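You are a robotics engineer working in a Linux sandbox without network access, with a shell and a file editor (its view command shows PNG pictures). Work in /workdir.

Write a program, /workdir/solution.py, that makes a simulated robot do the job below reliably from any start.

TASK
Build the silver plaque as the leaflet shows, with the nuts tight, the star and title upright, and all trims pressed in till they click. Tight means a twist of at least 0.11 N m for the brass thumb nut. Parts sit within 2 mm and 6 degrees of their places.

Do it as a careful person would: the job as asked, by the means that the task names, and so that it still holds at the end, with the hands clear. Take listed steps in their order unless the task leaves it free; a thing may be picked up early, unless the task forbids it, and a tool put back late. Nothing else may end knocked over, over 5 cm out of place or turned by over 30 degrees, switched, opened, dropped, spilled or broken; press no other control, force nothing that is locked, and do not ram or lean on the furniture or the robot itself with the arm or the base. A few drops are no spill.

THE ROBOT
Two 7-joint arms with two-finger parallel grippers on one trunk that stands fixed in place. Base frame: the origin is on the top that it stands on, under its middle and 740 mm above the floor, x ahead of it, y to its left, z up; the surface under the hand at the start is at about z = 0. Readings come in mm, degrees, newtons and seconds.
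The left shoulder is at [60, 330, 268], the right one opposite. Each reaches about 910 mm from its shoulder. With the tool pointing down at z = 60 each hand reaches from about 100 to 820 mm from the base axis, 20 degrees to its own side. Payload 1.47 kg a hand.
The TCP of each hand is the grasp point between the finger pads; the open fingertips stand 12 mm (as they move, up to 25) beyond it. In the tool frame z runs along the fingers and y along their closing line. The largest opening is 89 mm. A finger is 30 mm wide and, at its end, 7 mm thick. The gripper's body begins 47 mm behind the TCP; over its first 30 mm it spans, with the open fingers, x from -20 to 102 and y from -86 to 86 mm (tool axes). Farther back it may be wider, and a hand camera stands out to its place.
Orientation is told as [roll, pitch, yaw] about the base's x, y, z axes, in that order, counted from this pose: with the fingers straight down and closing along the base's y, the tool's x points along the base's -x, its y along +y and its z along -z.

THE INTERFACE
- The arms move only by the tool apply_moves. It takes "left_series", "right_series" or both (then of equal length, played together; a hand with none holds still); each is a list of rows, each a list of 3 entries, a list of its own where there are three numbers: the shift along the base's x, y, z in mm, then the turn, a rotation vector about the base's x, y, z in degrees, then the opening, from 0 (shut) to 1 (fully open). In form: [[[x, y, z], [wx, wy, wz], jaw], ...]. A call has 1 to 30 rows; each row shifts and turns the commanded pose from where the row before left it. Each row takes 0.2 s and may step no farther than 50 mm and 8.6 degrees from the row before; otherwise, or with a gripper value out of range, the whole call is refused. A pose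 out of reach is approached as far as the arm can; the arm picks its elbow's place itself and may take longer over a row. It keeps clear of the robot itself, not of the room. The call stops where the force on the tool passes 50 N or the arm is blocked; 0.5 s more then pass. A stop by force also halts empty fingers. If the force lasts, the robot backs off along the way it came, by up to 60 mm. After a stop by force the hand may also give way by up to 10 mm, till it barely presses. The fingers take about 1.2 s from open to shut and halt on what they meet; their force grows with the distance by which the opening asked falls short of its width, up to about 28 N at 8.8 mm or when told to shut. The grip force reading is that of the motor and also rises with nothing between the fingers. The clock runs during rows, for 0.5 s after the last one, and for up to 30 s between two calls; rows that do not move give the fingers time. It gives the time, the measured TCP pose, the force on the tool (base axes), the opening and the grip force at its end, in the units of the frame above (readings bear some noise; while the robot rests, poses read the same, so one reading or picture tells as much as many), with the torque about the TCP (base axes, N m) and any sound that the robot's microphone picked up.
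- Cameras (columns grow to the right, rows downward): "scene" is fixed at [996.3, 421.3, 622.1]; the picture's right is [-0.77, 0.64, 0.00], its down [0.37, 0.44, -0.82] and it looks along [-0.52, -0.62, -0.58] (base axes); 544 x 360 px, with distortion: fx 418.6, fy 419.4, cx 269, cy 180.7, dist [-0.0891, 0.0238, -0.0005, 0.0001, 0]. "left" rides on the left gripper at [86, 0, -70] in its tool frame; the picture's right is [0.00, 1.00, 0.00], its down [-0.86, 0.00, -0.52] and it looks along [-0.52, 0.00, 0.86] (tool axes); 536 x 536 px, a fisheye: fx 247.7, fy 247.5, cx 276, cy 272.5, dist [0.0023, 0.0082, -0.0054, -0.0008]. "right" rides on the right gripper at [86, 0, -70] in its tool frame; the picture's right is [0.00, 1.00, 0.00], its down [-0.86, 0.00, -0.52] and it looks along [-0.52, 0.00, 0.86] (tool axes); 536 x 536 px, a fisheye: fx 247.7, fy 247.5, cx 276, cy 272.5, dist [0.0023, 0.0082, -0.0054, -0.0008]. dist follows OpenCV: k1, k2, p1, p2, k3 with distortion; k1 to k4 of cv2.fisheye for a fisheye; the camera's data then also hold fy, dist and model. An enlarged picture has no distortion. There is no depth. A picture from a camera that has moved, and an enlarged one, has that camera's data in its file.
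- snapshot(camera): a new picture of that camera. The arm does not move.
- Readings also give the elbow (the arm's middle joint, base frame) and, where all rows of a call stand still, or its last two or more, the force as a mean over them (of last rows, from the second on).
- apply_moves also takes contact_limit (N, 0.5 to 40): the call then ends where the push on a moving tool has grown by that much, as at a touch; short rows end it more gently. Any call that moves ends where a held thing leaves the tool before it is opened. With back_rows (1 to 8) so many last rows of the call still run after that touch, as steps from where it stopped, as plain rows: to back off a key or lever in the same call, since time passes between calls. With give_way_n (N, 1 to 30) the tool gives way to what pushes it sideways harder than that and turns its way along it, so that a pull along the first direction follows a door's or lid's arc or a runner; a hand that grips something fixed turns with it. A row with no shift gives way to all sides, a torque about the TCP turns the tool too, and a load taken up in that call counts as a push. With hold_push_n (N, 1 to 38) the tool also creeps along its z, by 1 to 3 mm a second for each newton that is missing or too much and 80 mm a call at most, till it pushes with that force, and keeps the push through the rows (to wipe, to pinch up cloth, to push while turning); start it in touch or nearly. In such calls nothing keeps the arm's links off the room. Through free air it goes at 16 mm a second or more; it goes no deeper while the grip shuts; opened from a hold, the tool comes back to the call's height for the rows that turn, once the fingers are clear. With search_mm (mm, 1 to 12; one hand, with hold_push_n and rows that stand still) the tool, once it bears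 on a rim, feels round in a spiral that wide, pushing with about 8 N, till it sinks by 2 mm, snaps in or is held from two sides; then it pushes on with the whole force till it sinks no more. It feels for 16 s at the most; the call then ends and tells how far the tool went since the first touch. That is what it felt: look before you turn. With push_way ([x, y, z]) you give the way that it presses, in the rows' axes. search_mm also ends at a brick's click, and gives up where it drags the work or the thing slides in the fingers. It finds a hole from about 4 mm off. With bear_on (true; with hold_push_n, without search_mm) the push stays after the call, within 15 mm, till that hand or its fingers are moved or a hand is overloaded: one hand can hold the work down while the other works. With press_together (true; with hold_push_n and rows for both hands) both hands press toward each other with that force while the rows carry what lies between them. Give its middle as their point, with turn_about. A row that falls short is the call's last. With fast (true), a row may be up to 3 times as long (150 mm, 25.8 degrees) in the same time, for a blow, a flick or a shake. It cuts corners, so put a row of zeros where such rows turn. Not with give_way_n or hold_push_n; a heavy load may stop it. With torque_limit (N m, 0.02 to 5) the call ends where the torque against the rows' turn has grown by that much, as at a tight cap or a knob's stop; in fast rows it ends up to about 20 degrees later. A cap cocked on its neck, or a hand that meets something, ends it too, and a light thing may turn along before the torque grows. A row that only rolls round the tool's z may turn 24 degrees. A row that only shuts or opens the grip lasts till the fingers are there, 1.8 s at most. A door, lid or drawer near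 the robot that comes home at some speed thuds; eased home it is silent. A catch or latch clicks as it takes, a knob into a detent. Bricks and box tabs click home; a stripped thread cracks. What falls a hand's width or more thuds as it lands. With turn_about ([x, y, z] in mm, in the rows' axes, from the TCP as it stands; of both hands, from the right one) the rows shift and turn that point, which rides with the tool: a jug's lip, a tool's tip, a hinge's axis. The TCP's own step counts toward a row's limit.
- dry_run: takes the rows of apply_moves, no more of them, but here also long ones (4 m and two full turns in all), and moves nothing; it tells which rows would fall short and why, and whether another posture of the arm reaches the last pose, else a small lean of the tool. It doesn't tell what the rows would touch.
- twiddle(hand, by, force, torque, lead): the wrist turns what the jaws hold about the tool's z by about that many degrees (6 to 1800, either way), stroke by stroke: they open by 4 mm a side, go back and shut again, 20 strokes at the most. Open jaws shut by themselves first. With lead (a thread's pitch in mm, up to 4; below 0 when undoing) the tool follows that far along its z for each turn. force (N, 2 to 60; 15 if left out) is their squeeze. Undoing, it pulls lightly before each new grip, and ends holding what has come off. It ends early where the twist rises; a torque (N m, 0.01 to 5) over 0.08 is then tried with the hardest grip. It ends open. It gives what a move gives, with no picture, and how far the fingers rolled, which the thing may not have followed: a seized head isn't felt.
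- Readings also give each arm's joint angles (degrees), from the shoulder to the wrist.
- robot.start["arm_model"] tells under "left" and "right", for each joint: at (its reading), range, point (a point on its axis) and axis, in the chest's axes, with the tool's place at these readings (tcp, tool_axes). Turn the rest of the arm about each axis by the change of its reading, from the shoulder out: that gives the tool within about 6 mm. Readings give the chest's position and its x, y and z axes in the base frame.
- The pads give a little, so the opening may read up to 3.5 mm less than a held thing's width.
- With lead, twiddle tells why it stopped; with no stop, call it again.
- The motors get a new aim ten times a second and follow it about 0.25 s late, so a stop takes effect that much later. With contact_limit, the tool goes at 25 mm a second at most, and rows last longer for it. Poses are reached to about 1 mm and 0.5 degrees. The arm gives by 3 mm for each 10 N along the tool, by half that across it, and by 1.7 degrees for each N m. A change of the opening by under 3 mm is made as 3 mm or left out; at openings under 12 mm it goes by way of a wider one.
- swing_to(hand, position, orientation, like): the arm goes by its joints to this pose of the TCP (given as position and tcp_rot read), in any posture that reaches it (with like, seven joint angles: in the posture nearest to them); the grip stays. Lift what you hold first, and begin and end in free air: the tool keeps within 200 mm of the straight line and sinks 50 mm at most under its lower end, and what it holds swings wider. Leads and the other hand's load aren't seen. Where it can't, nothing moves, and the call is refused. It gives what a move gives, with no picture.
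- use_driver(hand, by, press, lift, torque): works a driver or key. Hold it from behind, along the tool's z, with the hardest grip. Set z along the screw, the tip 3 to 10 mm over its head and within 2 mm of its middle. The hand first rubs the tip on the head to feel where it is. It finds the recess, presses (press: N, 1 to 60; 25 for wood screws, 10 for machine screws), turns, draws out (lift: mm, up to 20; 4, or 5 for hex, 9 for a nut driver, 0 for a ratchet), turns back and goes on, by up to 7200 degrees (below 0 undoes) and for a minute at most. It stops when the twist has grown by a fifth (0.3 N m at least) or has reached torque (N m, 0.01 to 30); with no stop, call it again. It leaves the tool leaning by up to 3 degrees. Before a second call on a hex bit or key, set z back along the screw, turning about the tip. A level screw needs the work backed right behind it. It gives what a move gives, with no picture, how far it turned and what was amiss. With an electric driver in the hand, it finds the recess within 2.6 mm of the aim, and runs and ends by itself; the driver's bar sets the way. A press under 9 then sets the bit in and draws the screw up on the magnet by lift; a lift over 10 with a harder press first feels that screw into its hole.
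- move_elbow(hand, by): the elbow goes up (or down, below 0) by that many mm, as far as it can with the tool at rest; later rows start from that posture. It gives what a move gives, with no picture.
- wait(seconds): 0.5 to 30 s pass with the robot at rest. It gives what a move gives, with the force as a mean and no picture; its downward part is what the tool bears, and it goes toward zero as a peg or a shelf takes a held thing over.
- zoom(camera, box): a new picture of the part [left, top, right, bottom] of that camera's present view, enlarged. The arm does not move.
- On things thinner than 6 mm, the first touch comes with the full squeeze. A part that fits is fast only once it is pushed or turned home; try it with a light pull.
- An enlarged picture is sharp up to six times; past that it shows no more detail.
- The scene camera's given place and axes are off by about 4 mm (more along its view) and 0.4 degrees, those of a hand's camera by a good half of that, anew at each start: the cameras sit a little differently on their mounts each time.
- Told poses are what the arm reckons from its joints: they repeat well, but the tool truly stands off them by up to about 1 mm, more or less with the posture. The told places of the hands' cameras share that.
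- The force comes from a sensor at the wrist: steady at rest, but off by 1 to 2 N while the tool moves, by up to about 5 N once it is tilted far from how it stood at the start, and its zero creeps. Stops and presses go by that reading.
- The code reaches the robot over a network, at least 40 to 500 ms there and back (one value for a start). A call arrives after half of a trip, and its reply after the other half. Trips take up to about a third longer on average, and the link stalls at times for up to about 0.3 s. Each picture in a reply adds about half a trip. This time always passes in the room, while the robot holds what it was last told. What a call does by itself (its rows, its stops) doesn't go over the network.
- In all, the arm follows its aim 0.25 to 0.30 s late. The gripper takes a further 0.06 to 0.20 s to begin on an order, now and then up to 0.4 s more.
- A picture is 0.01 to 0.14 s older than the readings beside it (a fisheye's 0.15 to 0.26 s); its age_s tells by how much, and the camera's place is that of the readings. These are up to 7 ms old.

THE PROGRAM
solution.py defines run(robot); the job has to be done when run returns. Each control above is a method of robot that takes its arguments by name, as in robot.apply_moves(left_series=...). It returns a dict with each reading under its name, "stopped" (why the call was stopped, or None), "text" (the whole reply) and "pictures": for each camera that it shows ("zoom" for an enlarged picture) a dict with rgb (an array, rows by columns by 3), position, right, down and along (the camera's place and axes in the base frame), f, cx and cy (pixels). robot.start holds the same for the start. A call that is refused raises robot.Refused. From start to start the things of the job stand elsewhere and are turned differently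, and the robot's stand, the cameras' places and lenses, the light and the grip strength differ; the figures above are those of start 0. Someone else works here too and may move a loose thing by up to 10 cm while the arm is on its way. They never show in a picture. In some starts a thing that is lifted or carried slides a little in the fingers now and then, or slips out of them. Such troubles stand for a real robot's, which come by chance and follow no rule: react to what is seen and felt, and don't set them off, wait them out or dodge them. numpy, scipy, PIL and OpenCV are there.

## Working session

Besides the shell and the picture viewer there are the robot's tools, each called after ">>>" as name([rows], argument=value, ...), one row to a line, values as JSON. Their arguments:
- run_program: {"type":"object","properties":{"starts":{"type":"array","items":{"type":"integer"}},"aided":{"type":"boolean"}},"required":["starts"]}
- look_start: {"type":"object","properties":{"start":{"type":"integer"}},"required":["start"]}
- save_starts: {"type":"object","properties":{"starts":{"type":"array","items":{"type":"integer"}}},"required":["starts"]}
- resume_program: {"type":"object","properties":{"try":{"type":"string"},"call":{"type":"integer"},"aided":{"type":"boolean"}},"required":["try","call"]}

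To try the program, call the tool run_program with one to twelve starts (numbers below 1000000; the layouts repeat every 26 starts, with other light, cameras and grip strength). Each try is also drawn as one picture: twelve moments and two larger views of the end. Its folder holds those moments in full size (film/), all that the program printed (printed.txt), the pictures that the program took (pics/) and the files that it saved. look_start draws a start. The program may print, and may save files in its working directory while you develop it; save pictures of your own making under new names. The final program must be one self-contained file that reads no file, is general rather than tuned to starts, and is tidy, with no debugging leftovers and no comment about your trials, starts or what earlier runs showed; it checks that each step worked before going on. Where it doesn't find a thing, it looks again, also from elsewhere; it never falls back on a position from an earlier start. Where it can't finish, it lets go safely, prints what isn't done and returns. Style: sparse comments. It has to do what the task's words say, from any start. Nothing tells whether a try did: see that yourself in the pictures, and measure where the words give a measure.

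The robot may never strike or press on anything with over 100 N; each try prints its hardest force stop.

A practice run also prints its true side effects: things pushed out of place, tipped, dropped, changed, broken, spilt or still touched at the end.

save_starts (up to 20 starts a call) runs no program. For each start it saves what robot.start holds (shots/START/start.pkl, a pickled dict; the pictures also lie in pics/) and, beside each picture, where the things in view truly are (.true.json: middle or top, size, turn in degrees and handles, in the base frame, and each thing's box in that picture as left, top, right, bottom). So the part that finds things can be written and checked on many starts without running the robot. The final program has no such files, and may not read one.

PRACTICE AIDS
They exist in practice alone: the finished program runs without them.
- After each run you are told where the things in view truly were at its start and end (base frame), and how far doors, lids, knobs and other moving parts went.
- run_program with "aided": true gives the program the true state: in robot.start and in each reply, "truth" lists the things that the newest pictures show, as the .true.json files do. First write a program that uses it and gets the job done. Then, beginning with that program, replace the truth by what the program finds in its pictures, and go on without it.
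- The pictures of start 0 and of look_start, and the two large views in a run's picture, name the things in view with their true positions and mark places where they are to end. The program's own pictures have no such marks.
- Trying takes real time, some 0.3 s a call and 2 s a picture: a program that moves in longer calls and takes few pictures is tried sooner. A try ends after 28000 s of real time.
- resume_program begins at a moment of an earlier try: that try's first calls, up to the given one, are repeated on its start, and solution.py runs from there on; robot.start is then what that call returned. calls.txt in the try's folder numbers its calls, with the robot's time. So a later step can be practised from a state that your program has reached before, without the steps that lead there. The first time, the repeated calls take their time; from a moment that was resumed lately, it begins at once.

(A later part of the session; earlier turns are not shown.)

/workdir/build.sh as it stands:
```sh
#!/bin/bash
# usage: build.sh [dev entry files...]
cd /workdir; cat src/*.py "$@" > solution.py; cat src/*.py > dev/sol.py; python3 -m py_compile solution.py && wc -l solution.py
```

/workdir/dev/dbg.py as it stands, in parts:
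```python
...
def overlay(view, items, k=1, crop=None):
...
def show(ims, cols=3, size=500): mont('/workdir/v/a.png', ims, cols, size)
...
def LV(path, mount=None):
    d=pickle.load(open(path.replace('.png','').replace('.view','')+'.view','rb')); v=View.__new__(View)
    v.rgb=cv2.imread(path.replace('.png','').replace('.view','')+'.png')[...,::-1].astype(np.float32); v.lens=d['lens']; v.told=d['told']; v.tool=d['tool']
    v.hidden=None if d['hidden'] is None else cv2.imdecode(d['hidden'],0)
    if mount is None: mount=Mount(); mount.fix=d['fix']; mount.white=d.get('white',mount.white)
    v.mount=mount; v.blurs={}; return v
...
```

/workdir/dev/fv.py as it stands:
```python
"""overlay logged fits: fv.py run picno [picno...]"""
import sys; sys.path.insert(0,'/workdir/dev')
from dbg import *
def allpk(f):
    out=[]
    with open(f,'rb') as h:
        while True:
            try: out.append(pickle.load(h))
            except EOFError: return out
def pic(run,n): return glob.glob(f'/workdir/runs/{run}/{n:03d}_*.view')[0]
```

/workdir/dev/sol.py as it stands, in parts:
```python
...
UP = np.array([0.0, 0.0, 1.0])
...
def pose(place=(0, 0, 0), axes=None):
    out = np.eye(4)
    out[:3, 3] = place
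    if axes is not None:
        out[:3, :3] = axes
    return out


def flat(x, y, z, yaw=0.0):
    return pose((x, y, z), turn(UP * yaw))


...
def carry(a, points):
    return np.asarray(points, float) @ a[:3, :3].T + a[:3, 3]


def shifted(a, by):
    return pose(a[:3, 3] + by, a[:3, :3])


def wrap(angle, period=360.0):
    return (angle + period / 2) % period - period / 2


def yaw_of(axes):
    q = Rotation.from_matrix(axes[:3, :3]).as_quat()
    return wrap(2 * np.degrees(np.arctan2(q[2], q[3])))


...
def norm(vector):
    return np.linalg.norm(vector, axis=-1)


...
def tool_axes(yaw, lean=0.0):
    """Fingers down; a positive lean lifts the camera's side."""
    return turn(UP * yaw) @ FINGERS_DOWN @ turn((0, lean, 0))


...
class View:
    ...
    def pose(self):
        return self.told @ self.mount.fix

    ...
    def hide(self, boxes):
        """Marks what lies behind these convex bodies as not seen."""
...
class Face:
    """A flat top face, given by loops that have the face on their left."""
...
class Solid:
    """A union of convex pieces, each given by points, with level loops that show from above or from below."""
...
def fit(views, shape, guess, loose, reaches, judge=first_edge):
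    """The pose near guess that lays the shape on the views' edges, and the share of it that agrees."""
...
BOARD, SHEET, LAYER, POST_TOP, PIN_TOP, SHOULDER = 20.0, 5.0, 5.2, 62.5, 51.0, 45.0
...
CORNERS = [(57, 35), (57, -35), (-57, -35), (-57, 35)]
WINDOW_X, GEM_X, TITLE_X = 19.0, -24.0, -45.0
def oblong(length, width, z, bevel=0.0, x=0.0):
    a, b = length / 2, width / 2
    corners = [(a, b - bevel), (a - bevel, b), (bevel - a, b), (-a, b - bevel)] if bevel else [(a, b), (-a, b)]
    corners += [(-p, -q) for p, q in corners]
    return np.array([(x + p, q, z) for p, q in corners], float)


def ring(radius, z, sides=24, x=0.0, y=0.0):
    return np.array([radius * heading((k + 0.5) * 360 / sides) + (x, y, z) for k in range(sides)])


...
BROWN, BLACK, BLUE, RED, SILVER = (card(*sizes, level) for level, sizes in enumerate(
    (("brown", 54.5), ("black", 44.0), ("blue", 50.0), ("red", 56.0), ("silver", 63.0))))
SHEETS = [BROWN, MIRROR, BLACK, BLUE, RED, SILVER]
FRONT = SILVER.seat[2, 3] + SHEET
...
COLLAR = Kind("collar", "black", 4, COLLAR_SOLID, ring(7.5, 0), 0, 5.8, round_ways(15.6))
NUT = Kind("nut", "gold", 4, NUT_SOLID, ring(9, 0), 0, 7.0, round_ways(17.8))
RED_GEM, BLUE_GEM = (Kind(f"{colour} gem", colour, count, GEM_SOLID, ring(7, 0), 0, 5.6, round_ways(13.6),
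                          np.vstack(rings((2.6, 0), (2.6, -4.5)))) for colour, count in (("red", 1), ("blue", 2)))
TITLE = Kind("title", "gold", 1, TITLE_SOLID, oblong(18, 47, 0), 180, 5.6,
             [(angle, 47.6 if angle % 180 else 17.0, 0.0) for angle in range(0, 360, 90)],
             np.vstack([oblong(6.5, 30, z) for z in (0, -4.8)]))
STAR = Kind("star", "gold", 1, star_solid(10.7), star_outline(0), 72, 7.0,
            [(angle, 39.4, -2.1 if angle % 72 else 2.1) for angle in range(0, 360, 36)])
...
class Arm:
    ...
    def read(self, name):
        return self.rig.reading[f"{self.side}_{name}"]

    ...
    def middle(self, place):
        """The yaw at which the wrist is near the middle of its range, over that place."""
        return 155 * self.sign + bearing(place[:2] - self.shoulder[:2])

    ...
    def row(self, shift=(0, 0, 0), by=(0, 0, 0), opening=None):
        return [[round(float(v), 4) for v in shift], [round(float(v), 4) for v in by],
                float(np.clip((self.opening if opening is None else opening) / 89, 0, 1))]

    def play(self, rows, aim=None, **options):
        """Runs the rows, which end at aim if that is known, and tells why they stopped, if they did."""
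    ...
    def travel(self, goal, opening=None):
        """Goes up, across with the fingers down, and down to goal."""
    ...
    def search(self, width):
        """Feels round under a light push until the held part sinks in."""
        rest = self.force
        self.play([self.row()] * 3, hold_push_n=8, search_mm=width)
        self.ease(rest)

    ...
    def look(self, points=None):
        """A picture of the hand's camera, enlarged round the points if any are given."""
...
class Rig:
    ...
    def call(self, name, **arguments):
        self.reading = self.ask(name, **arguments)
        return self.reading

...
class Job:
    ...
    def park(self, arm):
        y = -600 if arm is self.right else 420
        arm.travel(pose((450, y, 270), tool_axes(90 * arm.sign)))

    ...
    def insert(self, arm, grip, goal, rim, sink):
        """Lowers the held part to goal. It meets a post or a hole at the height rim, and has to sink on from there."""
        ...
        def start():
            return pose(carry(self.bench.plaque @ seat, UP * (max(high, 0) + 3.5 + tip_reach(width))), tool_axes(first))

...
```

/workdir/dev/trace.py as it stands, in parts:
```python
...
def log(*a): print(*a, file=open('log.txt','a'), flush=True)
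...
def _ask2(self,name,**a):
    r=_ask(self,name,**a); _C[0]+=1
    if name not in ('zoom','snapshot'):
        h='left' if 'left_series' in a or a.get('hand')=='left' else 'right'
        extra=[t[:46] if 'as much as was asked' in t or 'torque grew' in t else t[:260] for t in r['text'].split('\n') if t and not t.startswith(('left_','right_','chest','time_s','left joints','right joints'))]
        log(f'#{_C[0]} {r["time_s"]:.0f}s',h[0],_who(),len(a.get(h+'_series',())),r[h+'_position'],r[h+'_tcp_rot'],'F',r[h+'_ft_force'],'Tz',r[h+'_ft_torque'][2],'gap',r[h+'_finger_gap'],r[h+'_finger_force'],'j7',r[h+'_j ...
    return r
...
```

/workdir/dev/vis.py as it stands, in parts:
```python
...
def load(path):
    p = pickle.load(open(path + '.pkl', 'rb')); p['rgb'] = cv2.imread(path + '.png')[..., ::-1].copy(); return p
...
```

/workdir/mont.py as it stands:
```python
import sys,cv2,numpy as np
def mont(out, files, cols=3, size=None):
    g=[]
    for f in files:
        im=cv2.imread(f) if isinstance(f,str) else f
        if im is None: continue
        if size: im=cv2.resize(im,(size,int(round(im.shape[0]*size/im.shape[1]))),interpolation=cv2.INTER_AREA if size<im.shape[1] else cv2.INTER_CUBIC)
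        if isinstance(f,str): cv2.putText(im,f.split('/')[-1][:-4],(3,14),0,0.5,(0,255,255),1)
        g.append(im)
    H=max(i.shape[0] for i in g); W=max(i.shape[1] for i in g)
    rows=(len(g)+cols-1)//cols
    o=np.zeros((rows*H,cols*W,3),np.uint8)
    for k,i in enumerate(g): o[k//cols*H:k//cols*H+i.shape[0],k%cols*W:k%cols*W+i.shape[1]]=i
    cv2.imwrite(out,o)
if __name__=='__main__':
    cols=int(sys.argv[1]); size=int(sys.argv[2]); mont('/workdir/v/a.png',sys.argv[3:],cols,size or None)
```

View /workdir/v/a.png

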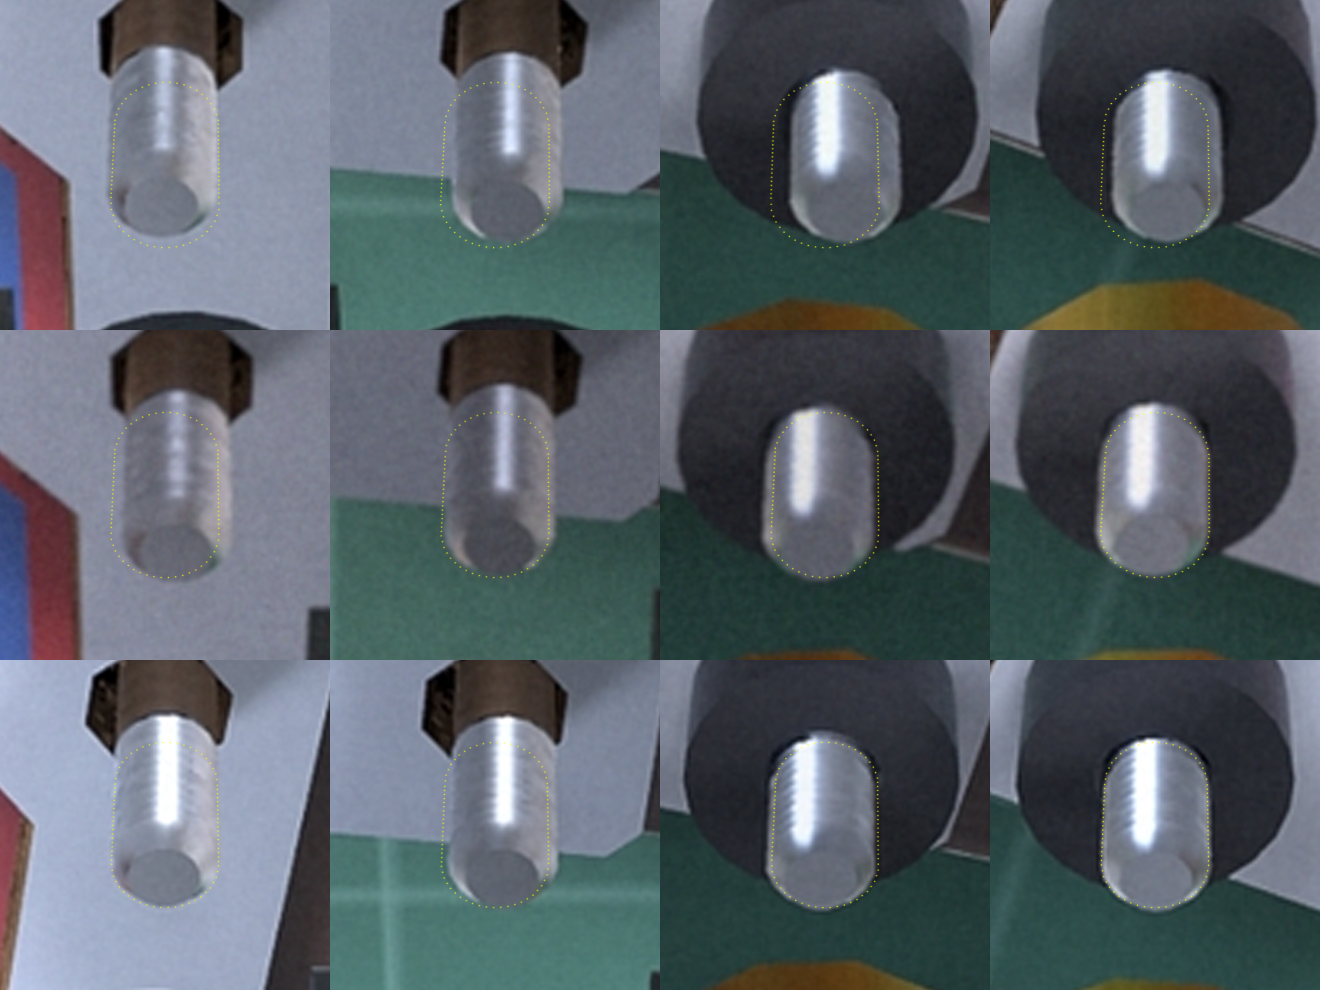

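```bash
cd /workdir && cat > /tmp/t2.py <<'E'
import sys; sys.path.insert(0,'/workdir/dev')
from fv import *
def stud(x,y,radius,low,top,flat_r):
    return np.vstack([ring(r,z,24,x,y) for r,z in ((radius,low),(radius,top-1.4),(0.5*(radius+flat_r)+0.15,top-0.5),(flat_r,top))])
def posts(corners,low): return Solid([stud(*c,3.0,low,POST_TOP,1.95) for c in corners],[ring(1.95,POST_TOP,24,*c) for c in corners],spacing=0.5)
PIN=Solid([stud(19,0,2.5,45,PIN_TOP,1.6),np.vstack([ring(4.9,z,24,19) for z in (30,45)])],[ring(1.6,PIN_TOP,24,19),ring(4.9,45,24,19)],spacing=0.5)
def any_edge(profile,steps):
    change=norm(np.gradient(profile,axis=1))*150/(profile.mean(-1)+40)
    return change,np.minimum(change,6+change/8)
FRONTF=Face([shifted_ for shifted_ in [l+UP*SILVER.seat[2,3] for l in SILVER.loops]]+[ring(3.6,FRONT,8,GEM_X,y)[::-1] for y in (-22,0,22)]+[oblong(8,32,FRONT,x=TITLE_X)[::-1]],0.8)
ims=[]; sel=eval(sys.argv[1])
for run in ('019_start34','019_start29','019_start28'):
    F=allpk(f'/workdir/runs/{run}/fits.pkl')
    held=[f for f in F if f[1].startswith('check_held')][::2]
    st=pickle.load(open(f'/workdir/runs/{run}/state23.pkl','rb')); out=[]
    for i,h in enumerate(held):
        P=[f for f in F if f[0]<h[0] and f[1].startswith('fit_plaque') and f[4]>0.5][-1][3]; P=shifted(P,-UP*P[2,3])
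        if abs(wrap(yaw_of(P)-yaw_of(st['plaque'])))>90: P=P@flat(0,0,0,180)
        v=LV(pic(run,h[0])); kind=(SHEETS+[COLLAR]*4+[NUT]*4+[TITLE,RED_GEM,BLUE_GEM,BLUE_GEM,STAR])[i]
        v.hide([carry(v.tool@h[3],np.vstack([kind.loops[0],kind.loops[0]*(1,1,0)]) if kind in SHEETS else kind.points)])
        judge=any_edge
        if i in (1,18): shape=PIN
        elif i<6: shape=posts(CORNERS,50.5)
        elif i<14: shape=posts([CORNERS[(i-6)%4]],50.5 if i<10 else 53.8)
        else:
            shape=FRONTF; judge=first_edge; S=[f for f in F if f[0]<h[0] and f[1].startswith('see_front')][-1][3]; P=flat(*S[:2,3],0,yaw_of(S))
        at,q=fit([v],shape,P,(1,1,0,0,0,0.4*(i<6 and i!=1 or 13<i<18)),(2,1.3,0.8,0.8),judge)
        d=v.tool[:3,:3].T@(at[:3,3]-P[:3,3]); dh=h[3][:3,3]-h[2][:3,3]
        out.append(f'{kind.name[:3]}({d[0]:.1f},{d[1]:.1f},{wrap(yaw_of(at)-yaw_of(P)):.1f} q{q:.2f})')
        if i in sel: ims.append(overlay(v,[(shape,at)],2 if i in (0,2,3,4,5,14,15,16,17) else 6,None if i in (0,2,3,4,5,14,15,16,17) else 1.5))
    print(run,' '.join(out))
show(ims,len(sel),320)
E
python3 /tmp/t2.py "(1,7,10,18)"
```

```text
019_start34 bro(0.9,-0.1,-0.0 q0.80) mir(-0.8,0.5,0.0 q0.64) bla(-0.0,-0.4,-0.1 q0.76) blu(-0.6,-0.1,-0.1 q0.82) red(-0.8,-0.4,-0.2 q0.84) sil(-0.3,-0.6,-0.1 q0.83) col(0.3,-0.1,0.0 q0.91) col(-0.1,0.7,0.0 q0.92) col(-0.1,0.0,0.0 q0.86) col(-0.2,0.2,0.0 q0.83) nut(0.2,1.1,0.0 q0.85) nut(0.2,0.7,0.0 q0.87) nut(-0.5,0.9,0.0 q0.92) nut(-0.6,0.6,0.0 q0.86) tit(0.1,-0.2,-0.0 q0.91) red(-0.1,1.1,-0.0 q0.85) blu(-0.5,-0.1,0.2 q0.87) blu(0.3,1.1,0.1 q0.71) sta(0.6,0.6,0.0 q0.76)
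019_start29 bro(-0.0,-0.2,0.0 q0.85) mir(0.0,-0.0,0.0 q0.73) bla(-0.1,-0.0,-0.0 q0.74) blu(0.8,0.2,0.0 q0.84) red(-0.4,-0.4,-0.0 q0.82) sil(-0.1,0.2,0.0 q0.85) col(-0.7,0.6,0.0 q0.94) col(-0.2,0.3,0.0 q0.87) col(-0.4,0.1,0.0 q0.93) col(-0.6,0.7,0.0 q0.86) nut(-0.3,-0.4,0.0 q0.85) nut(-0.1,-0.2,0.0 q0.87) nut(-0.7,0.3,0.0 q0.89) nut(-0.7,0.5,0.0 q0.87) tit(-0.3,0.1,0.0 q0.93) red(-0.3,0.5,-0.0 q0.85) blu(-0.2,-0.2,0.0 q0.90) blu(0.1,0.2,0.0 q0.71) sta(-0.1,0.3,0.0 q0.77)
019_start28 bro(0.6,-0.2,0.0 q0.83) mir(-1.0,-0.2,0.0 q0.67) bla(-0.1,0.1,-0.1 q0.80) blu(-0.1,-0.1,-0.0 q0.85) red(-0.6,0.1,-0.1 q0.85) sil(0.2,-0.5,0.0 q0.83) col(-0.3,0.0,0.0 q0.80) col(-0.4,0.5,0.0 q0.92) col(-0.6,-0.1,0.0 q0.87) col(-0.4,-0.3,0.0 q0.89) nut(-0.3,-0.3,0.0 q0.84) nut(-0.3,0.0,0.0 q0.87) nut(-0.1,0.5,0.0 q0.90) nut(-0.2,-0.1,0.0 q0.84) tit(-0.2,0.6,-0.5 q0.93) red(-0.4,0.1,0.1 q0.81) blu(-0.2,-0.5,-0.0 q0.84) blu(-0.2,-0.1,0.0 q0.72) sta(-0.6,-0.1,0.0 q0.77)
```

View /workdir/v/a.png

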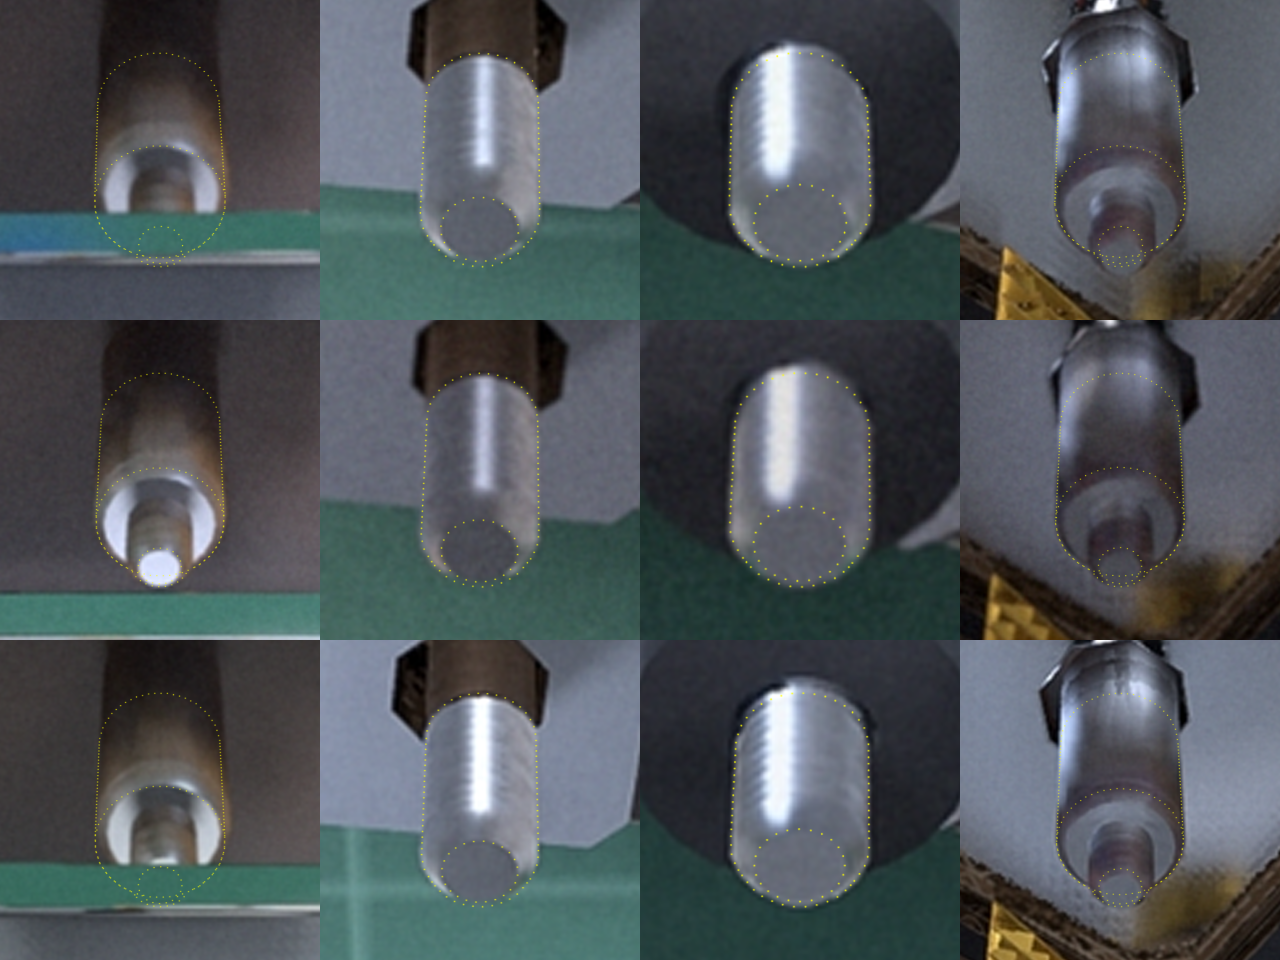

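```bash
cd /workdir && for r in 32 36 38; do grep -B3 -m1 'slipped out' runs/019_start$r/log.txt | sed -e 's/, /,/g' | cut -c1-250; grep -A30 -m1 'slipped out' runs/019_start$r/log.txt | grep 'fit fit_sheet' | tail -2| cut -c1-130; done; grep -B4 -m1 'did not get to' runs/019_start27/log.txt | sed -e 's/, /,/g' | cut -c1-230;  grep -A8 -m1 'did not get to' runs/019_start27/log.txt | sed -e 's/, /,/g' | cut -c1-300; grep -B1 -m1 'did not get to' runs/019_start26/log.txt | sed -e 's/, /,/g' | cut -c1-330; python3 - <<'E'
import pickle,numpy as np
s=pickle.load(open('/workdir/shots/0/start.pkl','rb')); m=s['arm_model']['left']
print(m.keys() if isinstance(m,dict) else type(m))
for j in m['joints']: print(j)
print(m['tcp'])
E
```

```text
#163 253s r grip<take<drop_in 1 [428.2,-305.8,36.3] [0.2,0.0,-90.2] F [-0.3,0.2,-0.2] Tz -0.02 gap 59.1 27.3 j7 -96.2 
#164 254s r feel<rise<take 4 [429.0,-305.4,50.1] [0.2,0.1,-90.2] F [-0.5,0.4,-0.8] Tz -0.03 gap 59.1 27.1 j7 -90.1 
#165 256s r go<travel<fit_plaque 8 [412.1,-137.8,136.0] [-0.1,-0.1,-89.8] F [0.1,0.3,-0.1] Tz -0.03 gap 51.3 0.1 j7 -56.1 ['stopped in row 8 (right hand): the held thing left the tool; the commanded pose is now the measured one']
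!!!! TROUBLE the brown card has slipped out ['lay','drop_in','see_plaque','fit_plaque','travel','go','play']
   fit fit_sheet<see_sheet<drop_in [ 388.97 -148.89   19.78] tilt 0 yaw -179.1 d [0.25 0.45 5.78 0.   0.   0.06] q 0.98
   fit fit_sheet<see_sheet<drop_in [ 388.98 -148.93   19.78] tilt 0 yaw -179.1 d [ 0.02 -0.04  0.    0.48  0.08 -0.01] q 0.98
#308 565s r grip<take<drop_in 1 [585.7,-319.2,36.4] [0.4,0.0,-89.7] F [0.1,0.0,3.6] Tz 0.03 gap 64.0 21.8 j7 -82.7 
#309 567s r feel<rise<take 4 [585.4,-319.2,49.9] [0.4,0.0,-89.7] F [1.7,0.2,0.2] Tz 0.0 gap 64.0 22.4 j7 -83.1 
#310 570s r go<travel<fit_plaque 11 [444.2,-23.1,135.3] [0.4,0.0,-89.6] F [1.5,-0.1,-0.2] Tz 0.01 gap 55.3 0.2 j7 -46.1 ['stopped in row 11 (right hand): the held thing left the tool; the commanded pose is now the measured one']
!!!! TROUBLE the black card has slipped out ['lay','drop_in','see_plaque','fit_plaque','travel','go','play']
   fit fit_sheet<see_sheet<drop_in [434.6  -76.32  19.14] tilt 0 yaw -179.6 d [ 0.3   0.09  5.14  0.    0.   -0.03] q 0.86
   fit fit_sheet<see_sheet<drop_in [434.62 -76.32  19.15] tilt 0 yaw -179.6 d [ 0.02  0.01  0.02 -0.09  0.06  0.01] q 0.86
#253 462s r grip<take<drop_in 1 [548.6,-90.3,37.6] [0.3,-0.1,-89.6] F [-0.2,-0.1,0.1] Tz 0.0 gap 52.0 21.8 j7 -57.3 
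#254 463s r feel<rise<take 4 [547.4,-90.0,52.0] [0.3,-0.1,-89.6] F [-0.1,-0.3,-0.5] Tz -0.01 gap 52.0 21.3 j7 -57.6 
#255 465s r go<travel<fit_plaque 8 [402.7,-15.1,136.2] [0.5,-0.2,-89.7] F [-0.1,-0.4,-0.1] Tz -0.01 gap 43.6 0.0 j7 -44.8 ['stopped in row 8 (right hand): the held thing left the tool; the commanded pose is now the measured one']
!!!! TROUBLE the mirror tile has slipped out ['lay','drop_in','see_plaque','fit_plaque','travel','go','play']
   fit fit_sheet<see_sheet<drop_in [441.69 -20.88  -3.73] tilt 0 yaw -7.6 d [ -1.66   0.85 -17.73   0.     0.    -0.27] q 0.55
   fit fit_sheet<see_sheet<drop_in [443.41 -21.45  10.81] tilt 22 yaw -7.4 d [  1.72  -0.56  14.54 -21.75   2.77   0.2 ] q 0.94
   fit fit_plaque<see_plaque<drop_in [415.26 -40.87 -16.76] tilt 0 yaw 5.2 d [  3.26   5.74 -16.76   0.     0.    -0.78] q 0.70
#319 557s r go<travel<fit_plaque 9 [633.1,96.1,134.7] [0.1,-0.1,-89.8] F [-0.1,0.5,-0.1] Tz -0.02 gap 54.8 22.1 j7 -60.4 ['right hand out of reach,approached as far as the arm can: row 7 (row 7: the arm is stretched; short by 4.0 
#320 558s r go<travel<fit_plaque 3 [633.2,96.1,134.2] [0.1,-0.1,-89.8] F [-0.3,0.6,-0.1] Tz -0.02 gap 54.8 21.7 j7 -60.6 ['right hand out of reach,approached as far as the arm can: row 1 (row 1: the arm is stretched; short by 24.0
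#321 559s r go<travel<fit_plaque 3 [633.2,96.5,134.4] [0.1,-0.1,-89.8] F [-0.4,0.5,-0.1] Tz -0.02 gap 54.8 21.6 j7 -60.2 ['right hand out of reach,approached as far as the arm can: row 1 (row 1: the arm is stretched; short by 25.0
!!!! TROUBLE the right hand did not get to [668. 131. 135.] ['lay','drop_in','see_plaque','<genexpr>','fit_plaque','travel','go']
!!!! TROUBLE the right hand did not get to [668. 131. 135.] ['lay','drop_in','see_plaque','<genexpr>','fit_plaque','travel','go']
#322 560s r feel<rise<let_go 4 [631.2,95.2,148.0] [0.1,0.0,-89.8] F [-0.1,0.5,-0.1] Tz -0.01 gap 54.8 22.0 j7 -59.1 
#323 562s r go<travel<put_back 26 [625.2,73.7,147.1] [-0.1,0.1,-97.9] F [-0.2,0.6,0.0] Tz -0.01 gap 54.8 22.0 j7 -46.8 ['right hand out of reach,approached as far as the arm can: row 2 (row 2: joint 4 at its end (1 is at the shoulder); short by 26.0 mm and 8.0 degrees)','the right upper arm leant on
#324 563s r go<travel<put_back 22 [625.6,72.5,146.9] [-0.3,-0.4,-98.4] F [-0.1,0.8,-0.1] Tz -0.01 gap 54.8 21.9 j7 -46.7 ['right hand out of reach,approached as far as the arm can: row 1 (row 1: joint 4 at its end (1 is at the shoulder); short by 24.0 mm and 8.0 degrees)']
#325 563s r go<travel<put_back 22 [625.4,71.1,146.3] [-0.3,-0.4,-99.1] F [-0.1,0.7,-0.1] Tz -0.02 gap 54.8 21.9 j7 -45.9 ['right hand out of reach,approached as far as the arm can: row 1 (row 1: joint 4 at its end (1 is at the shoulder); short by 24.0 mm and 7.0 degrees)']
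#326 564s r grip<release<let_go 1 [625.4,71.2,146.4] [-0.3,-0.4,-99.2] F [-0.2,0.5,0.2] Tz -0.02 gap 60.1 0.1 j7 -45.7 ['heard: thud']
#327 566s r feel<rise<release 4 [625.3,71.2,160.3] [-0.3,-0.4,-99.3] F [-0.2,0.5,-0.1] Tz -0.01 gap 60.1 0.0 j7 -46.3 
#328 567s r go<travel<let_go 2 [625.2,71.2,160.2] [0.0,0.1,-99.2] F [-0.2,0.5,0.1] Tz -0.02 gap 60.1 0.1 j7 -45.9 
   pic 111_overviews
#20 36s l go<travel<calibrate 3 [384.7,-303.8,145.6] [0.0,0.0,-121.9] F [-0.1,0.4,0.5] Tz 0.0 gap 35.9 0.1 j7 116.6 ['left hand out of reach,approached as far as the arm can: row 1 (row 1: the arm is stretched; short by 36.0 mm and 6.0 degrees)']
!!!! TROUBLE the left hand did not get to [ 362. -370.  130.] ['find_parts','calibrate','travel','go']
dict_keys(['at', 'range', 'point', 'axis', 'slides', 'tcp', 'tool_axes'])Traceback (most recent call last):
  File "<stdin>", line 4, in <module>
KeyError: 'joints'
```

```bash
cd /workdir && grep '^#323' runs/019_start27/log.txt | cut -c280-600; python3 - <<'E'
import pickle,numpy as np
np.set_printoptions(precision=1,suppress=True)
s=pickle.load(open('/workdir/shots/0/start.pkl','rb')); m=s['arm_model']['left']
for k in m: print(k,np.array(m[k]).tolist() if k in('at','range','tcp') else np.array(m[k]).round(2).tolist())
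P=np.array(m['point']); print(np.linalg.norm(P[3]-P[1]),np.linalg.norm(P[5]-P[3]),np.linalg.norm(np.array(m['tcp'])-P[5]))
E
grep -h "leant\|heard: [^s]\|out of reach" runs/019_start{28,29,34,32,36,38}/log.txt runs/018*/log.txt | cut -c1-60,150-300 | head -20
```

```text
'the right upper arm leant on something, up to 8 N']
at [39.83, -11.28, -0.72, 118.94, -0.14, 72.34, -140.82]
range [[-175.0, 175.0], [-116.0, 118.0], [-175.0, 175.0], [-3.0, 181.0], [-175.0, 175.0], [-95.0, 178.0], [-175.0, 175.0]]
point [[60.0, 330.0, 0.0], [60.0, 330.0, 0.0], [16.0, 366.7, 287.4], [55.9, 334.2, 297.6], [327.3, 113.4, 267.6], [327.3, 113.4, 267.6], [386.2, 65.4, 170.6]]
axis [[0.0, 0.0, -1.0], [0.64, 0.77, 0.0], [0.15, -0.13, -0.98], [0.63, 0.78, -0.0], [-0.74, 0.6, 0.3], [0.63, 0.78, -0.0], [0.0, 0.0, 1.0]]
#463 1010s l screw_down<put_nut 30 [514.7, -3.1, 88.0] [-0.1eant on something, up to 7 N']
#464 1018s l screw_down<put_nut 30 [515.0, -2.5, 86.7] [-0.1t on something, up to 6 N']
#466 1034s l screw_down<put_nut 30 [514.5, -3.0, 85.0] [0.2,t on something, up to 8 N']
#469 1058s l screw_down<put_nut 30 [515.0, -3.4, 83.5] [0.0,t on something, up to 10 N']
#82 123s l go<travel<examine 12 [579.9, 34.1, 112.1] [0.1, 0something, up to 6 N']
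#289 427s l go<travel<fit_plaque 2 [418.2, 44.7, 138.5] [-0., approached as far as the arm can: row 1 (row 1: the arm would meet the other arm; short by 11.0 mm and 4.0 degrees)']
#290 428s l go<travel<fit_plaque 2 [418.1, 44.7, 138.5] [-0., approached as far as the arm can: row 1 (row 1: the arm would meet the other arm; short by 14.0 mm and 6.0 degrees)']Traceback (most recent call last):
  File "<stdin>", line 4, in <module>
numpy._core._exceptions._UFuncOutputCastingError: Cannot cast ufunc 'multiply' output from dtype('float64') to dtype('bool') with casting rule 'same_kind'
```

```bash
cd /workdir && grep -c leant runs/019_start*/log.txt runs/018*/log.txt | tr '\n' ' '; echo; grep "leant" runs/019_start{28,29,34,32,36,38}/log.txt runs/018*/log.txt | sed -e 's/, /,/g' | cut -c6-260; grep -B3 -A3 "meet the other" runs/019_start{28,29,34,32,36,38}/log.txt runs/018*/log.txt | sed -e 's/, /,/g'| cut -c6-170 | head -12; ls runs/019_start28 | grep -v "^[0-9]" | grep -v state | tr '\n' ' '; ls runs/019_start28/film | head -3
```

```text
runs/019_start26/log.txt:0 runs/019_start27/log.txt:1 runs/019_start28/log.txt:0 runs/019_start29/log.txt:4 runs/019_start32/log.txt:1 runs/019_start34/log.txt:0 runs/019_start36/log.txt:0 runs/019_start38/log.txt:0 runs/018_start12/log.txt:0 runs/018_start23/log.txt:0 runs/018_start5/log.txt:0 runs/018_start9/log.txt:0 
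019_start29/log.txt:#463 1010s l screw_down<put_nut 30 [514.7,-3.1,88.0] [-0.1,-0.5,-101.2] F [-0.1,-0.4,0.5] Tz -0.02 gap 25.1 0.0 j7 114.0 ['the left upper arm leant on something,up to 7 N']
019_start29/log.txt:#464 1018s l screw_down<put_nut 30 [515.0,-2.5,86.7] [-0.1,-0.4,-101.1] F [0.0,-0.6,0.2] Tz 0.0 gap 25.1 0.1 j7 114.1 ['the left upper arm leant on something,up to 6 N']
019_start29/log.txt:#466 1034s l screw_down<put_nut 30 [514.5,-3.0,85.0] [0.2,-0.4,-100.9] F [0.3,-0.7,0.4] Tz 0.01 gap 25.1 0.1 j7 114.1 ['the left upper arm leant on something,up to 8 N']
019_start29/log.txt:#469 1058s l screw_down<put_nut 30 [515.0,-3.4,83.5] [0.0,-0.4,-101.2] F [-0.1,-0.6,0.1] Tz 0.0 gap 25.1 0.0 j7 113.8 ['the left upper arm leant on something,up to 10 N']
019_start32/log.txt:#82 123s l go<travel<examine 12 [579.9,34.1,112.1] [0.1,0.0,69.8] F [-0.2,0.6,0.1] Tz 0.02 gap 36.0 0.0 j7 -66.8 ['the left upper arm leant on something,up to 6 N']
019_start32/log.txt-#287 423s r go<travel<let_go 4 [433.1,-53.4,112.0] [0.1,-0.1,-92.7] F [-0.8,-0.1,-0.6] Tz -0.04 gap 3.9 0.0 j7 -58.3 
019_start32/log.txt-==== step 4 parking the left hand after call 287 real 558
019_start32/log.txt-#288 426s l go<travel<fit_plaque 10 [418.6,47.4,137.5] [-1.0,6.5,91.8] F [-1.6,32.4,9.5] Tz 0.16 gap 36.0 0.0 j7 -56.5 
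019_start32/log.txt:#289 427s l go<travel<fit_plaque 2 [418.2,44.7,138.5] [-0.9,5.2,91.8] F [-0.4,36.8,11.5] Tz 0.28 gap 36.0 0.2 j7 -54.6 ['left hand out of reach,a
019_start32/log.txt:#290 428s l go<travel<fit_plaque 2 [418.1,44.7,138.5] [-0.9,5.2,91.8] F [-0.5,36.9,11.6] Tz 0.27 gap 36.0 0.1 j7 -54.6 ['left hand out of reach,a
019_start32/log.txt-#291 430s l go<travel<park 10 [439.3,404.5,265.2] [1.4,-7.6,87.2] F [0.0,0.6,0.0] Tz 0.01 gap 36.0 0.1 j7 -89.0 
019_start32/log.txt-#292 431s l go<travel<park 2 [450.5,420.4,269.8] [0.0,-0.1,90.3] F [-0.2,0.7,0.1] Tz 0.02 gap 36.0 0.0 j7 -94.7 
019_start32/log.txt-==== end after call 292 real 564
calls.txt film film.png fits.pkl locs.pkl log.txt pics printed.txt solution.py 00_0s.png
01_55s.png
02_109s.png
```

```bash
cd /workdir && sed -n '461,463p' runs/019_start29/calls.txt | cut -c1-400; ls runs/019_start29/film runs/019_start29/pics | head -18 | tr '\n' ' '; python3 - <<'E'
import pickle,numpy as np
s=pickle.load(open('/workdir/shots/0/start.pkl','rb')); m=s['arm_model']['left']
P=np.array(m['point']); print(np.linalg.norm(P[3]-P[1]),np.linalg.norm(P[5]-P[3]),np.linalg.norm(np.array(m['tcp'])-P[5]), m['tcp'],m['slides'])
m=s['arm_model']['right']; print(np.round(m['at'],1).tolist(),np.round(m['point'],1).tolist(),np.round(m['axis'],2).tolist(),m['range'])
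E
python3 mont.py 2 640 runs/019_start29/film/07*.png runs/019_start29/film/08*.png
```

```text
461 999.9 s apply_moves
462 1002.1 s apply_moves
463 1009.8 s apply_moves
runs/019_start29/film: 00_0s.png 01_60s.png 02_100s.png 03_163s.png 04_228s.png 05_366s.png 06_510s.png 07_750s.png 08_883s.png 09_1090s.png 10_1281s.png 11_1545s.png  runs/019_start29/pics: 000_left.json 000_left.png 000_right.json 297.6578740769342 351.1560906491585 258.2313884871473 [386.2, 65.4, 20.8] [False, False, False, False, False, False, False]
[73.8, -43.8, -44.2, 131.1, -29.1, 84.3, -138.1] [[60.0, -330.0, 0.0], [60.0, -330.0, 0.0], [3.3, -524.9, 211.4], [46.0, -509.0, 237.4], [329.8, -304.9, 270.9], [329.8, -304.9, 270.9], [386.4, -254.2, 173.9]] [[0.0, 0.0, 1.0], [-0.96, 0.28, 0.0], [-0.19, -0.67, 0.72], [-0.55, 0.68, 0.48], [0.74, 0.66, -0.1], [-0.67, 0.74, -0.0], [0.0, -0.0, -1.0]] [[-175.0, 175.0], [-116.0, 118.0], [-175.0, 175.0], [-3.0, 181.0], [-175.0, 175.0], [-95.0, 178.0], [-175.0, 175.0]]
```

View /workdir/v/a.png

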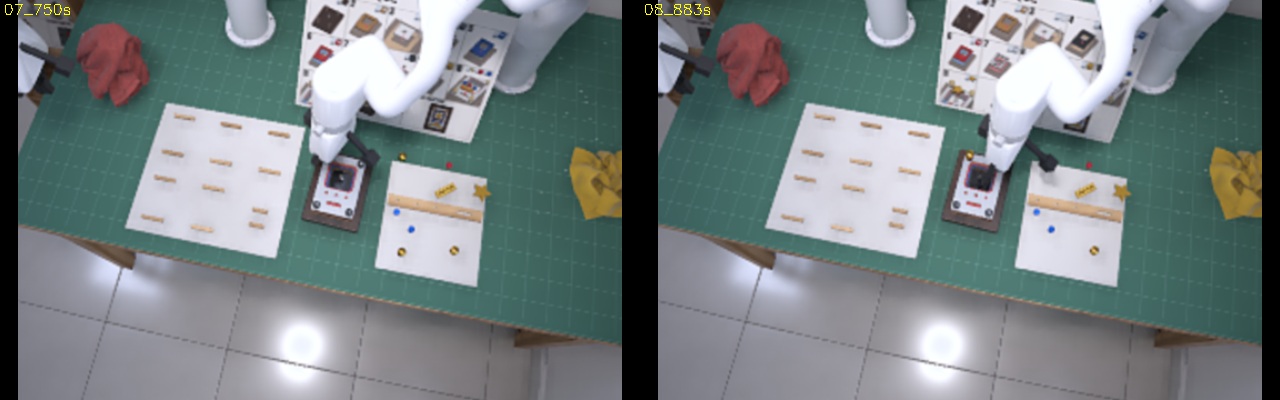

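```bash
cd /workdir && python3 - <<'E'
import json
for n in (3,6):
  T={}
  for c in ('left','right','scene'):
    for t in json.load(open(f'/workdir/shots/{n}/pics/000_{c}.true.json'))['things']: T.setdefault(t['name'],t)
  print([(k,v['centre'],v['size']) for k,v in T.items() if 'card' not in k and 'nut' not in k and 'collar' not in k and 'gem' not in k])
E
sed -i "s/'j7',r\[h+'_joint angles'\]\[6\],extra/'j7',r[h+'_joint angles'][6],'E',[round(v) for v in r[h+'_elbow']],extra/" dev/trace.py
cat > dev/e13.py <<'E'
def run(robot):
    job=Job(robot); L,R=job.left,job.right
    job.park(R); L.opening=25
    def J(a): return [round(v) for v in a.read('joint angles')]
    for p in ((514,-3,112),(400,-60,112),(580,34,112)):
        m=L.middle(np.array(p))
        L.travel(pose(p,tool_axes(m+140))); log('AT',p,m,J(L))
        for rep in range(3):
            if rep<2:
                L.play([L.row(by=-21.54*UP)]*13+[L.row()]*2+[L.row(by=21.54*UP)]*13); log('  stroke',J(L))
            else:
                for k in (-1,-1,-1,-1,1,1,1,1):
                    L.play([L.row(by=k*70/3*UP)]*3); log('  part',k,J(L))
    job.park(L)
    try: R.travel(pose((668,131,135),tool_axes(-90)))
    except Trouble as t: log('T',t,J(R))
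    try: R.travel(pose((450,-100,135),tool_axes(-90)))
    except Trouble as t: log('T',t,J(R))
    try:
        job.rig.call('swing_to',hand='right',position=[500,-50,200],orientation=[0,0,-90],like=[20,10,0,90,0,80,-50]); log('swung',J(R))
    except Trouble as t: log('T',t,J(R))
E
./build.sh dev/trace.py dev/e13.py
```

```text
[('plaque back', [451.0, -31.0, 31.0], [126.0, 170.0, 63.0]), ('mirror tile', [549.0, -191.0, 16.0], [52.0, 52.0, 5.0])]
[('plaque back', [412.0, -52.0, 31.0], [126.0, 170.0, 63.0]), ('mirror tile', [549.0, -191.0, 16.0], [52.0, 52.0, 5.0])]
1827 solution.py
```

>>> run_program(starts=[29])

```text
start 29: the program ran to its end; ended at 107 s after 41 calls; force stops 0; side effects: none; picture: runs/020_start29/film.png
truly, at the start (base frame, mm): plaque back middle [451.0, -31.0, 31.0], turned 87.0 degrees; brown window card middle [391.0, -305.0, 17.0], turned 90.0 degrees; black window card middle [549.0, -419.0, 17.0], turned 90.0 degrees; blue window card middle [391.0, -191.0, 17.0], turned 90.0 degrees; red window card middle [549.0, -305.0, 17.0], turned 90.0 degrees; silver window card middle [391.0, -419.0, 17.0], turned 90.0 degrees; mirror tile middle [549.0, -191.0, 16.0], turned 90.0 degrees; black collar middle [579.0, 54.0, 4.0], turned -134.0 degrees; black collar middle [389.0, 129.0, 10.0], turned 163.0 degrees; black collar middle [604.0, 301.0, 7.0], turned 3.0 degrees; black collar middle [496.0, 227.0, 10.0], turned -36.0 degrees; brass thumb nut middle [563.0, 126.0, 14.0], turned 60.0 degrees; brass thumb nut middle [396.0, 88.0, 14.0], turned -161.0 degrees; brass thumb nut middle [342.0, 97.0, 8.0], turned 146.0 degrees; brass thumb nut middle [538.0, 237.0, 14.0], turned -127.0 degrees; blue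 gem stud middle [478.0, 102.0, 14.0], turned 102.0 degrees
truly, at the end (base frame, mm): plaque back middle [451.0, -31.0, 31.0], turned 87.0 degrees; brown window card middle [391.0, -305.0, 17.0], turned 90.0 degrees; black window card middle [549.0, -419.0, 17.0], turned 90.0 degrees; blue window card middle [391.0, -191.0, 17.0], turned 90.0 degrees; red window card middle [549.0, -305.0, 17.0], turned 90.0 degrees; silver window card middle [391.0, -419.0, 17.0], turned 90.0 degrees; mirror tile middle [549.0, -191.0, 16.0], turned 90.0 degrees; black collar middle [579.0, 54.0, 4.0], turned -134.0 degrees; black collar middle [389.0, 129.0, 10.0], turned 163.0 degrees; black collar middle [604.0, 301.0, 7.0], turned 3.0 degrees; black collar middle [496.0, 227.0, 10.0], turned -36.0 degrees; brass thumb nut middle [563.0, 126.0, 14.0], turned 60.0 degrees; brass thumb nut middle [396.0, 88.0, 14.0], turned -161.0 degrees; brass thumb nut middle [342.0, 97.0, 8.0], turned 146.0 degrees; brass thumb nut middle [538.0, 237.0, 14.0], turned -127.0 degrees; blue gem stud middle [478.0, 102.0, 14.0], turned 102.0 degrees
```

```bash
cd /workdir && python3 - <<'E'
import re
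L=open('/workdir/runs/020_start29/log.txt').read().split('\n')
prev=''
for l in L:
    if l.startswith('#'):
        m=re.search(r"E (\[.*?\]) ?(.*)",l); prev=m[1]+' '+m[2][:150]
        if 'leant' in l or 'swing' in l: print('   ',l[:60],prev)
    elif l: print(l[:120],prev)
E
```

```text
AT (514, -3, 112) 118.74069145387202 [46, 26, -12, 103, 6, 52, 111] [187, 212, 510] 
  stroke [46, 25, -12, 104, 7, 52, 111] [186, 213, 511] 
  stroke [46, 25, -12, 104, 7, 52, 111] [186, 213, 511] 
  part -1 [36, 25, 0, 104, 0, 52, 45] [198, 229, 512] 
  part -1 [26, 25, 12, 104, -7, 52, -21] [210, 246, 511] 
  part -1 [15, 27, 24, 104, -13, 52, -86] [223, 264, 508] 
  part -1 [4, 30, 37, 103, -22, 54, -151] [239, 285, 501] 
  part 1 [15, 27, 24, 104, -14, 52, -86] [224, 265, 508] 
  part 1 [25, 25, 13, 104, -7, 52, -20] [211, 248, 511] 
  part 1 [35, 25, 2, 104, -1, 52, 46] [199, 232, 512] 
  part 1 [47, 25, -12, 104, 6, 51, 111] [185, 213, 512] 
AT (400, -60, 112) 106.08175113593262 [55, 17, -6, 115, 3, 48, 113] [143, 221, 532] 
  stroke [53, 17, -4, 115, 2, 48, 113] [146, 222, 532] 
  stroke [53, 17, -5, 115, 2, 48, 114] [145, 223, 532] 
  part -1 [47, 17, 2, 115, -1, 48, 46] [152, 229, 533] 
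  part -1 [37, 17, 12, 116, -5, 47, -22] [161, 239, 533] 
  part -1 [28, 18, 23, 115, -9, 48, -89] [173, 248, 531] 
  part -1 [19, 20, 32, 115, -14, 48, -155] [185, 258, 528] 
  part 1 [28, 18, 22, 115, -9, 48, -89] [173, 248, 531] 
  part 1 [37, 18, 13, 115, -6, 48, -21] [163, 239, 532] 
  part 1 [45, 17, 4, 115, -2, 48, 46] [154, 230, 532] 
  part 1 [53, 17, -4, 115, 2, 48, 114] [146, 223, 532] 
AT (580, 34, 112) 125.35013649242441 [41, 32, -14, 94, 9, 55, 110] [217, 209, 490] 
  stroke [40, 32, -13, 94, 8, 55, 110] [218, 211, 491] 
  stroke [41, 32, -13, 94, 8, 56, 110] [219, 210, 489] 
  part -1 [30, 31, 0, 94, 0, 54, 45] [230, 232, 492] 
  part -1 [20, 32, 12, 94, -8, 55, -21] [242, 253, 491] 
  part -1 [9, 34, 25, 93, -16, 57, -86] [256, 275, 485] 
  part -1 [0, 37, 38, 93, -26, 59, -150] [270, 298, 476] 
  part 1 [9, 34, 25, 93, -16, 57, -85] [256, 275, 485] 
  part 1 [20, 32, 12, 93, -8, 56, -20] [244, 253, 489] 
  part 1 [30, 31, 0, 94, 0, 55, 45] [230, 233, 492] 
  part 1 [40, 32, -12, 94, 8, 55, 110] [219, 212, 491] 
T the right hand did not get to [668. 131. 135.] [37, 68, -12, 25, 11, 87, -58] [298, -163, 331] ['right hand out of reach, approached as far as the arm can: row 1 (row 1: the arm is stretched; short by 31.0 mm and 0.0 degrees)']
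swung [19, 12, 14, 108, -3, 61, -55] [158, -282, 545] 
```

```bash
cd /workdir && cat > dev/e13.py <<'E'
def run(robot):
    job=Job(robot); L,R=job.left,job.right
    job.park(L)
    for p in ((560,-250,300),(600,50,300)):
        R.travel(pose(p,tool_axes(-180,45))); R.look()
    job.park(R); L.opening=25
    def J(a): return [round(v) for v in a.read('joint angles')]
    for p in ((514,-3,84),(530,60,84),(580,34,40),(620,150,40),(600,-40,40)):
        m=L.middle(np.array(p))
        for k in (100,120,140,150):
            L.travel(pose((*p[:2],112 if k==100 else p[2]),tool_axes(m+k))); log('AT',p,k,J(L))
        L.travel(pose((*p[:2],112),tool_axes(m)))
E
./build.sh dev/trace.py dev/e13.py
```

```text
1818 solution.py
```

>>> run_program(starts=[29])

```text
start 29: the program ran to its end; ended at 104 s after 31 calls; force stops 0; side effects: none; picture: runs/021_start29/film.png
truly, at the start (base frame, mm): plaque back middle [451.0, -31.0, 31.0], turned 87.0 degrees; brown window card middle [391.0, -305.0, 17.0], turned 90.0 degrees; black window card middle [549.0, -419.0, 17.0], turned 90.0 degrees; blue window card middle [391.0, -191.0, 17.0], turned 90.0 degrees; red window card middle [549.0, -305.0, 17.0], turned 90.0 degrees; silver window card middle [391.0, -419.0, 17.0], turned 90.0 degrees; mirror tile middle [549.0, -191.0, 16.0], turned 90.0 degrees; black collar middle [579.0, 54.0, 4.0], turned -134.0 degrees; black collar middle [389.0, 129.0, 10.0], turned 163.0 degrees; black collar middle [604.0, 301.0, 7.0], turned 3.0 degrees; black collar middle [496.0, 227.0, 10.0], turned -36.0 degrees; brass thumb nut middle [563.0, 126.0, 14.0], turned 60.0 degrees; brass thumb nut middle [396.0, 88.0, 14.0], turned -161.0 degrees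; brass thumb nut middle [342.0, 97.0, 8.0], turned 146.0 degrees; brass thumb nut middle [538.0, 237.0, 14.0], turned -127.0 degrees; blue gem stud middle [478.0, 102.0, 14.0], turned 102.0 degrees
truly, at the end (base frame, mm): plaque back middle [451.0, -31.0, 31.0], turned 87.0 degrees; brown window card middle [391.0, -305.0, 17.0], turned 90.0 degrees; black window card middle [549.0, -419.0, 17.0], turned 90.0 degrees; blue window card middle [391.0, -191.0, 17.0], turned 90.0 degrees; red window card middle [549.0, -305.0, 17.0], turned 90.0 degrees; silver window card middle [391.0, -419.0, 17.0], turned 90.0 degrees; mirror tile middle [549.0, -191.0, 16.0], turned 90.0 degrees; black collar middle [579.0, 54.0, 4.0], turned -134.0 degrees; black collar middle [389.0, 129.0, 10.0], turned 163.0 degrees; black collar middle [604.0, 301.0, 7.0], turned 3.0 degrees; black collar middle [496.0, 227.0, 10.0], turned -36.0 degrees; brass thumb nut middle [563.0, 126.0, 14.0], turned 60.0 degrees; brass thumb nut middle [396.0, 88.0, 14.0], turned -161.0 degrees; brass thumb nut middle [342.0, 97.0, 8.0], turned 146.0 degrees; brass thumb nut middle [538.0, 237.0, 14.0], turned -127.0 degrees; blue gem stud middle [478.0, 102.0, 14.0], turned 102.0 degrees
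```

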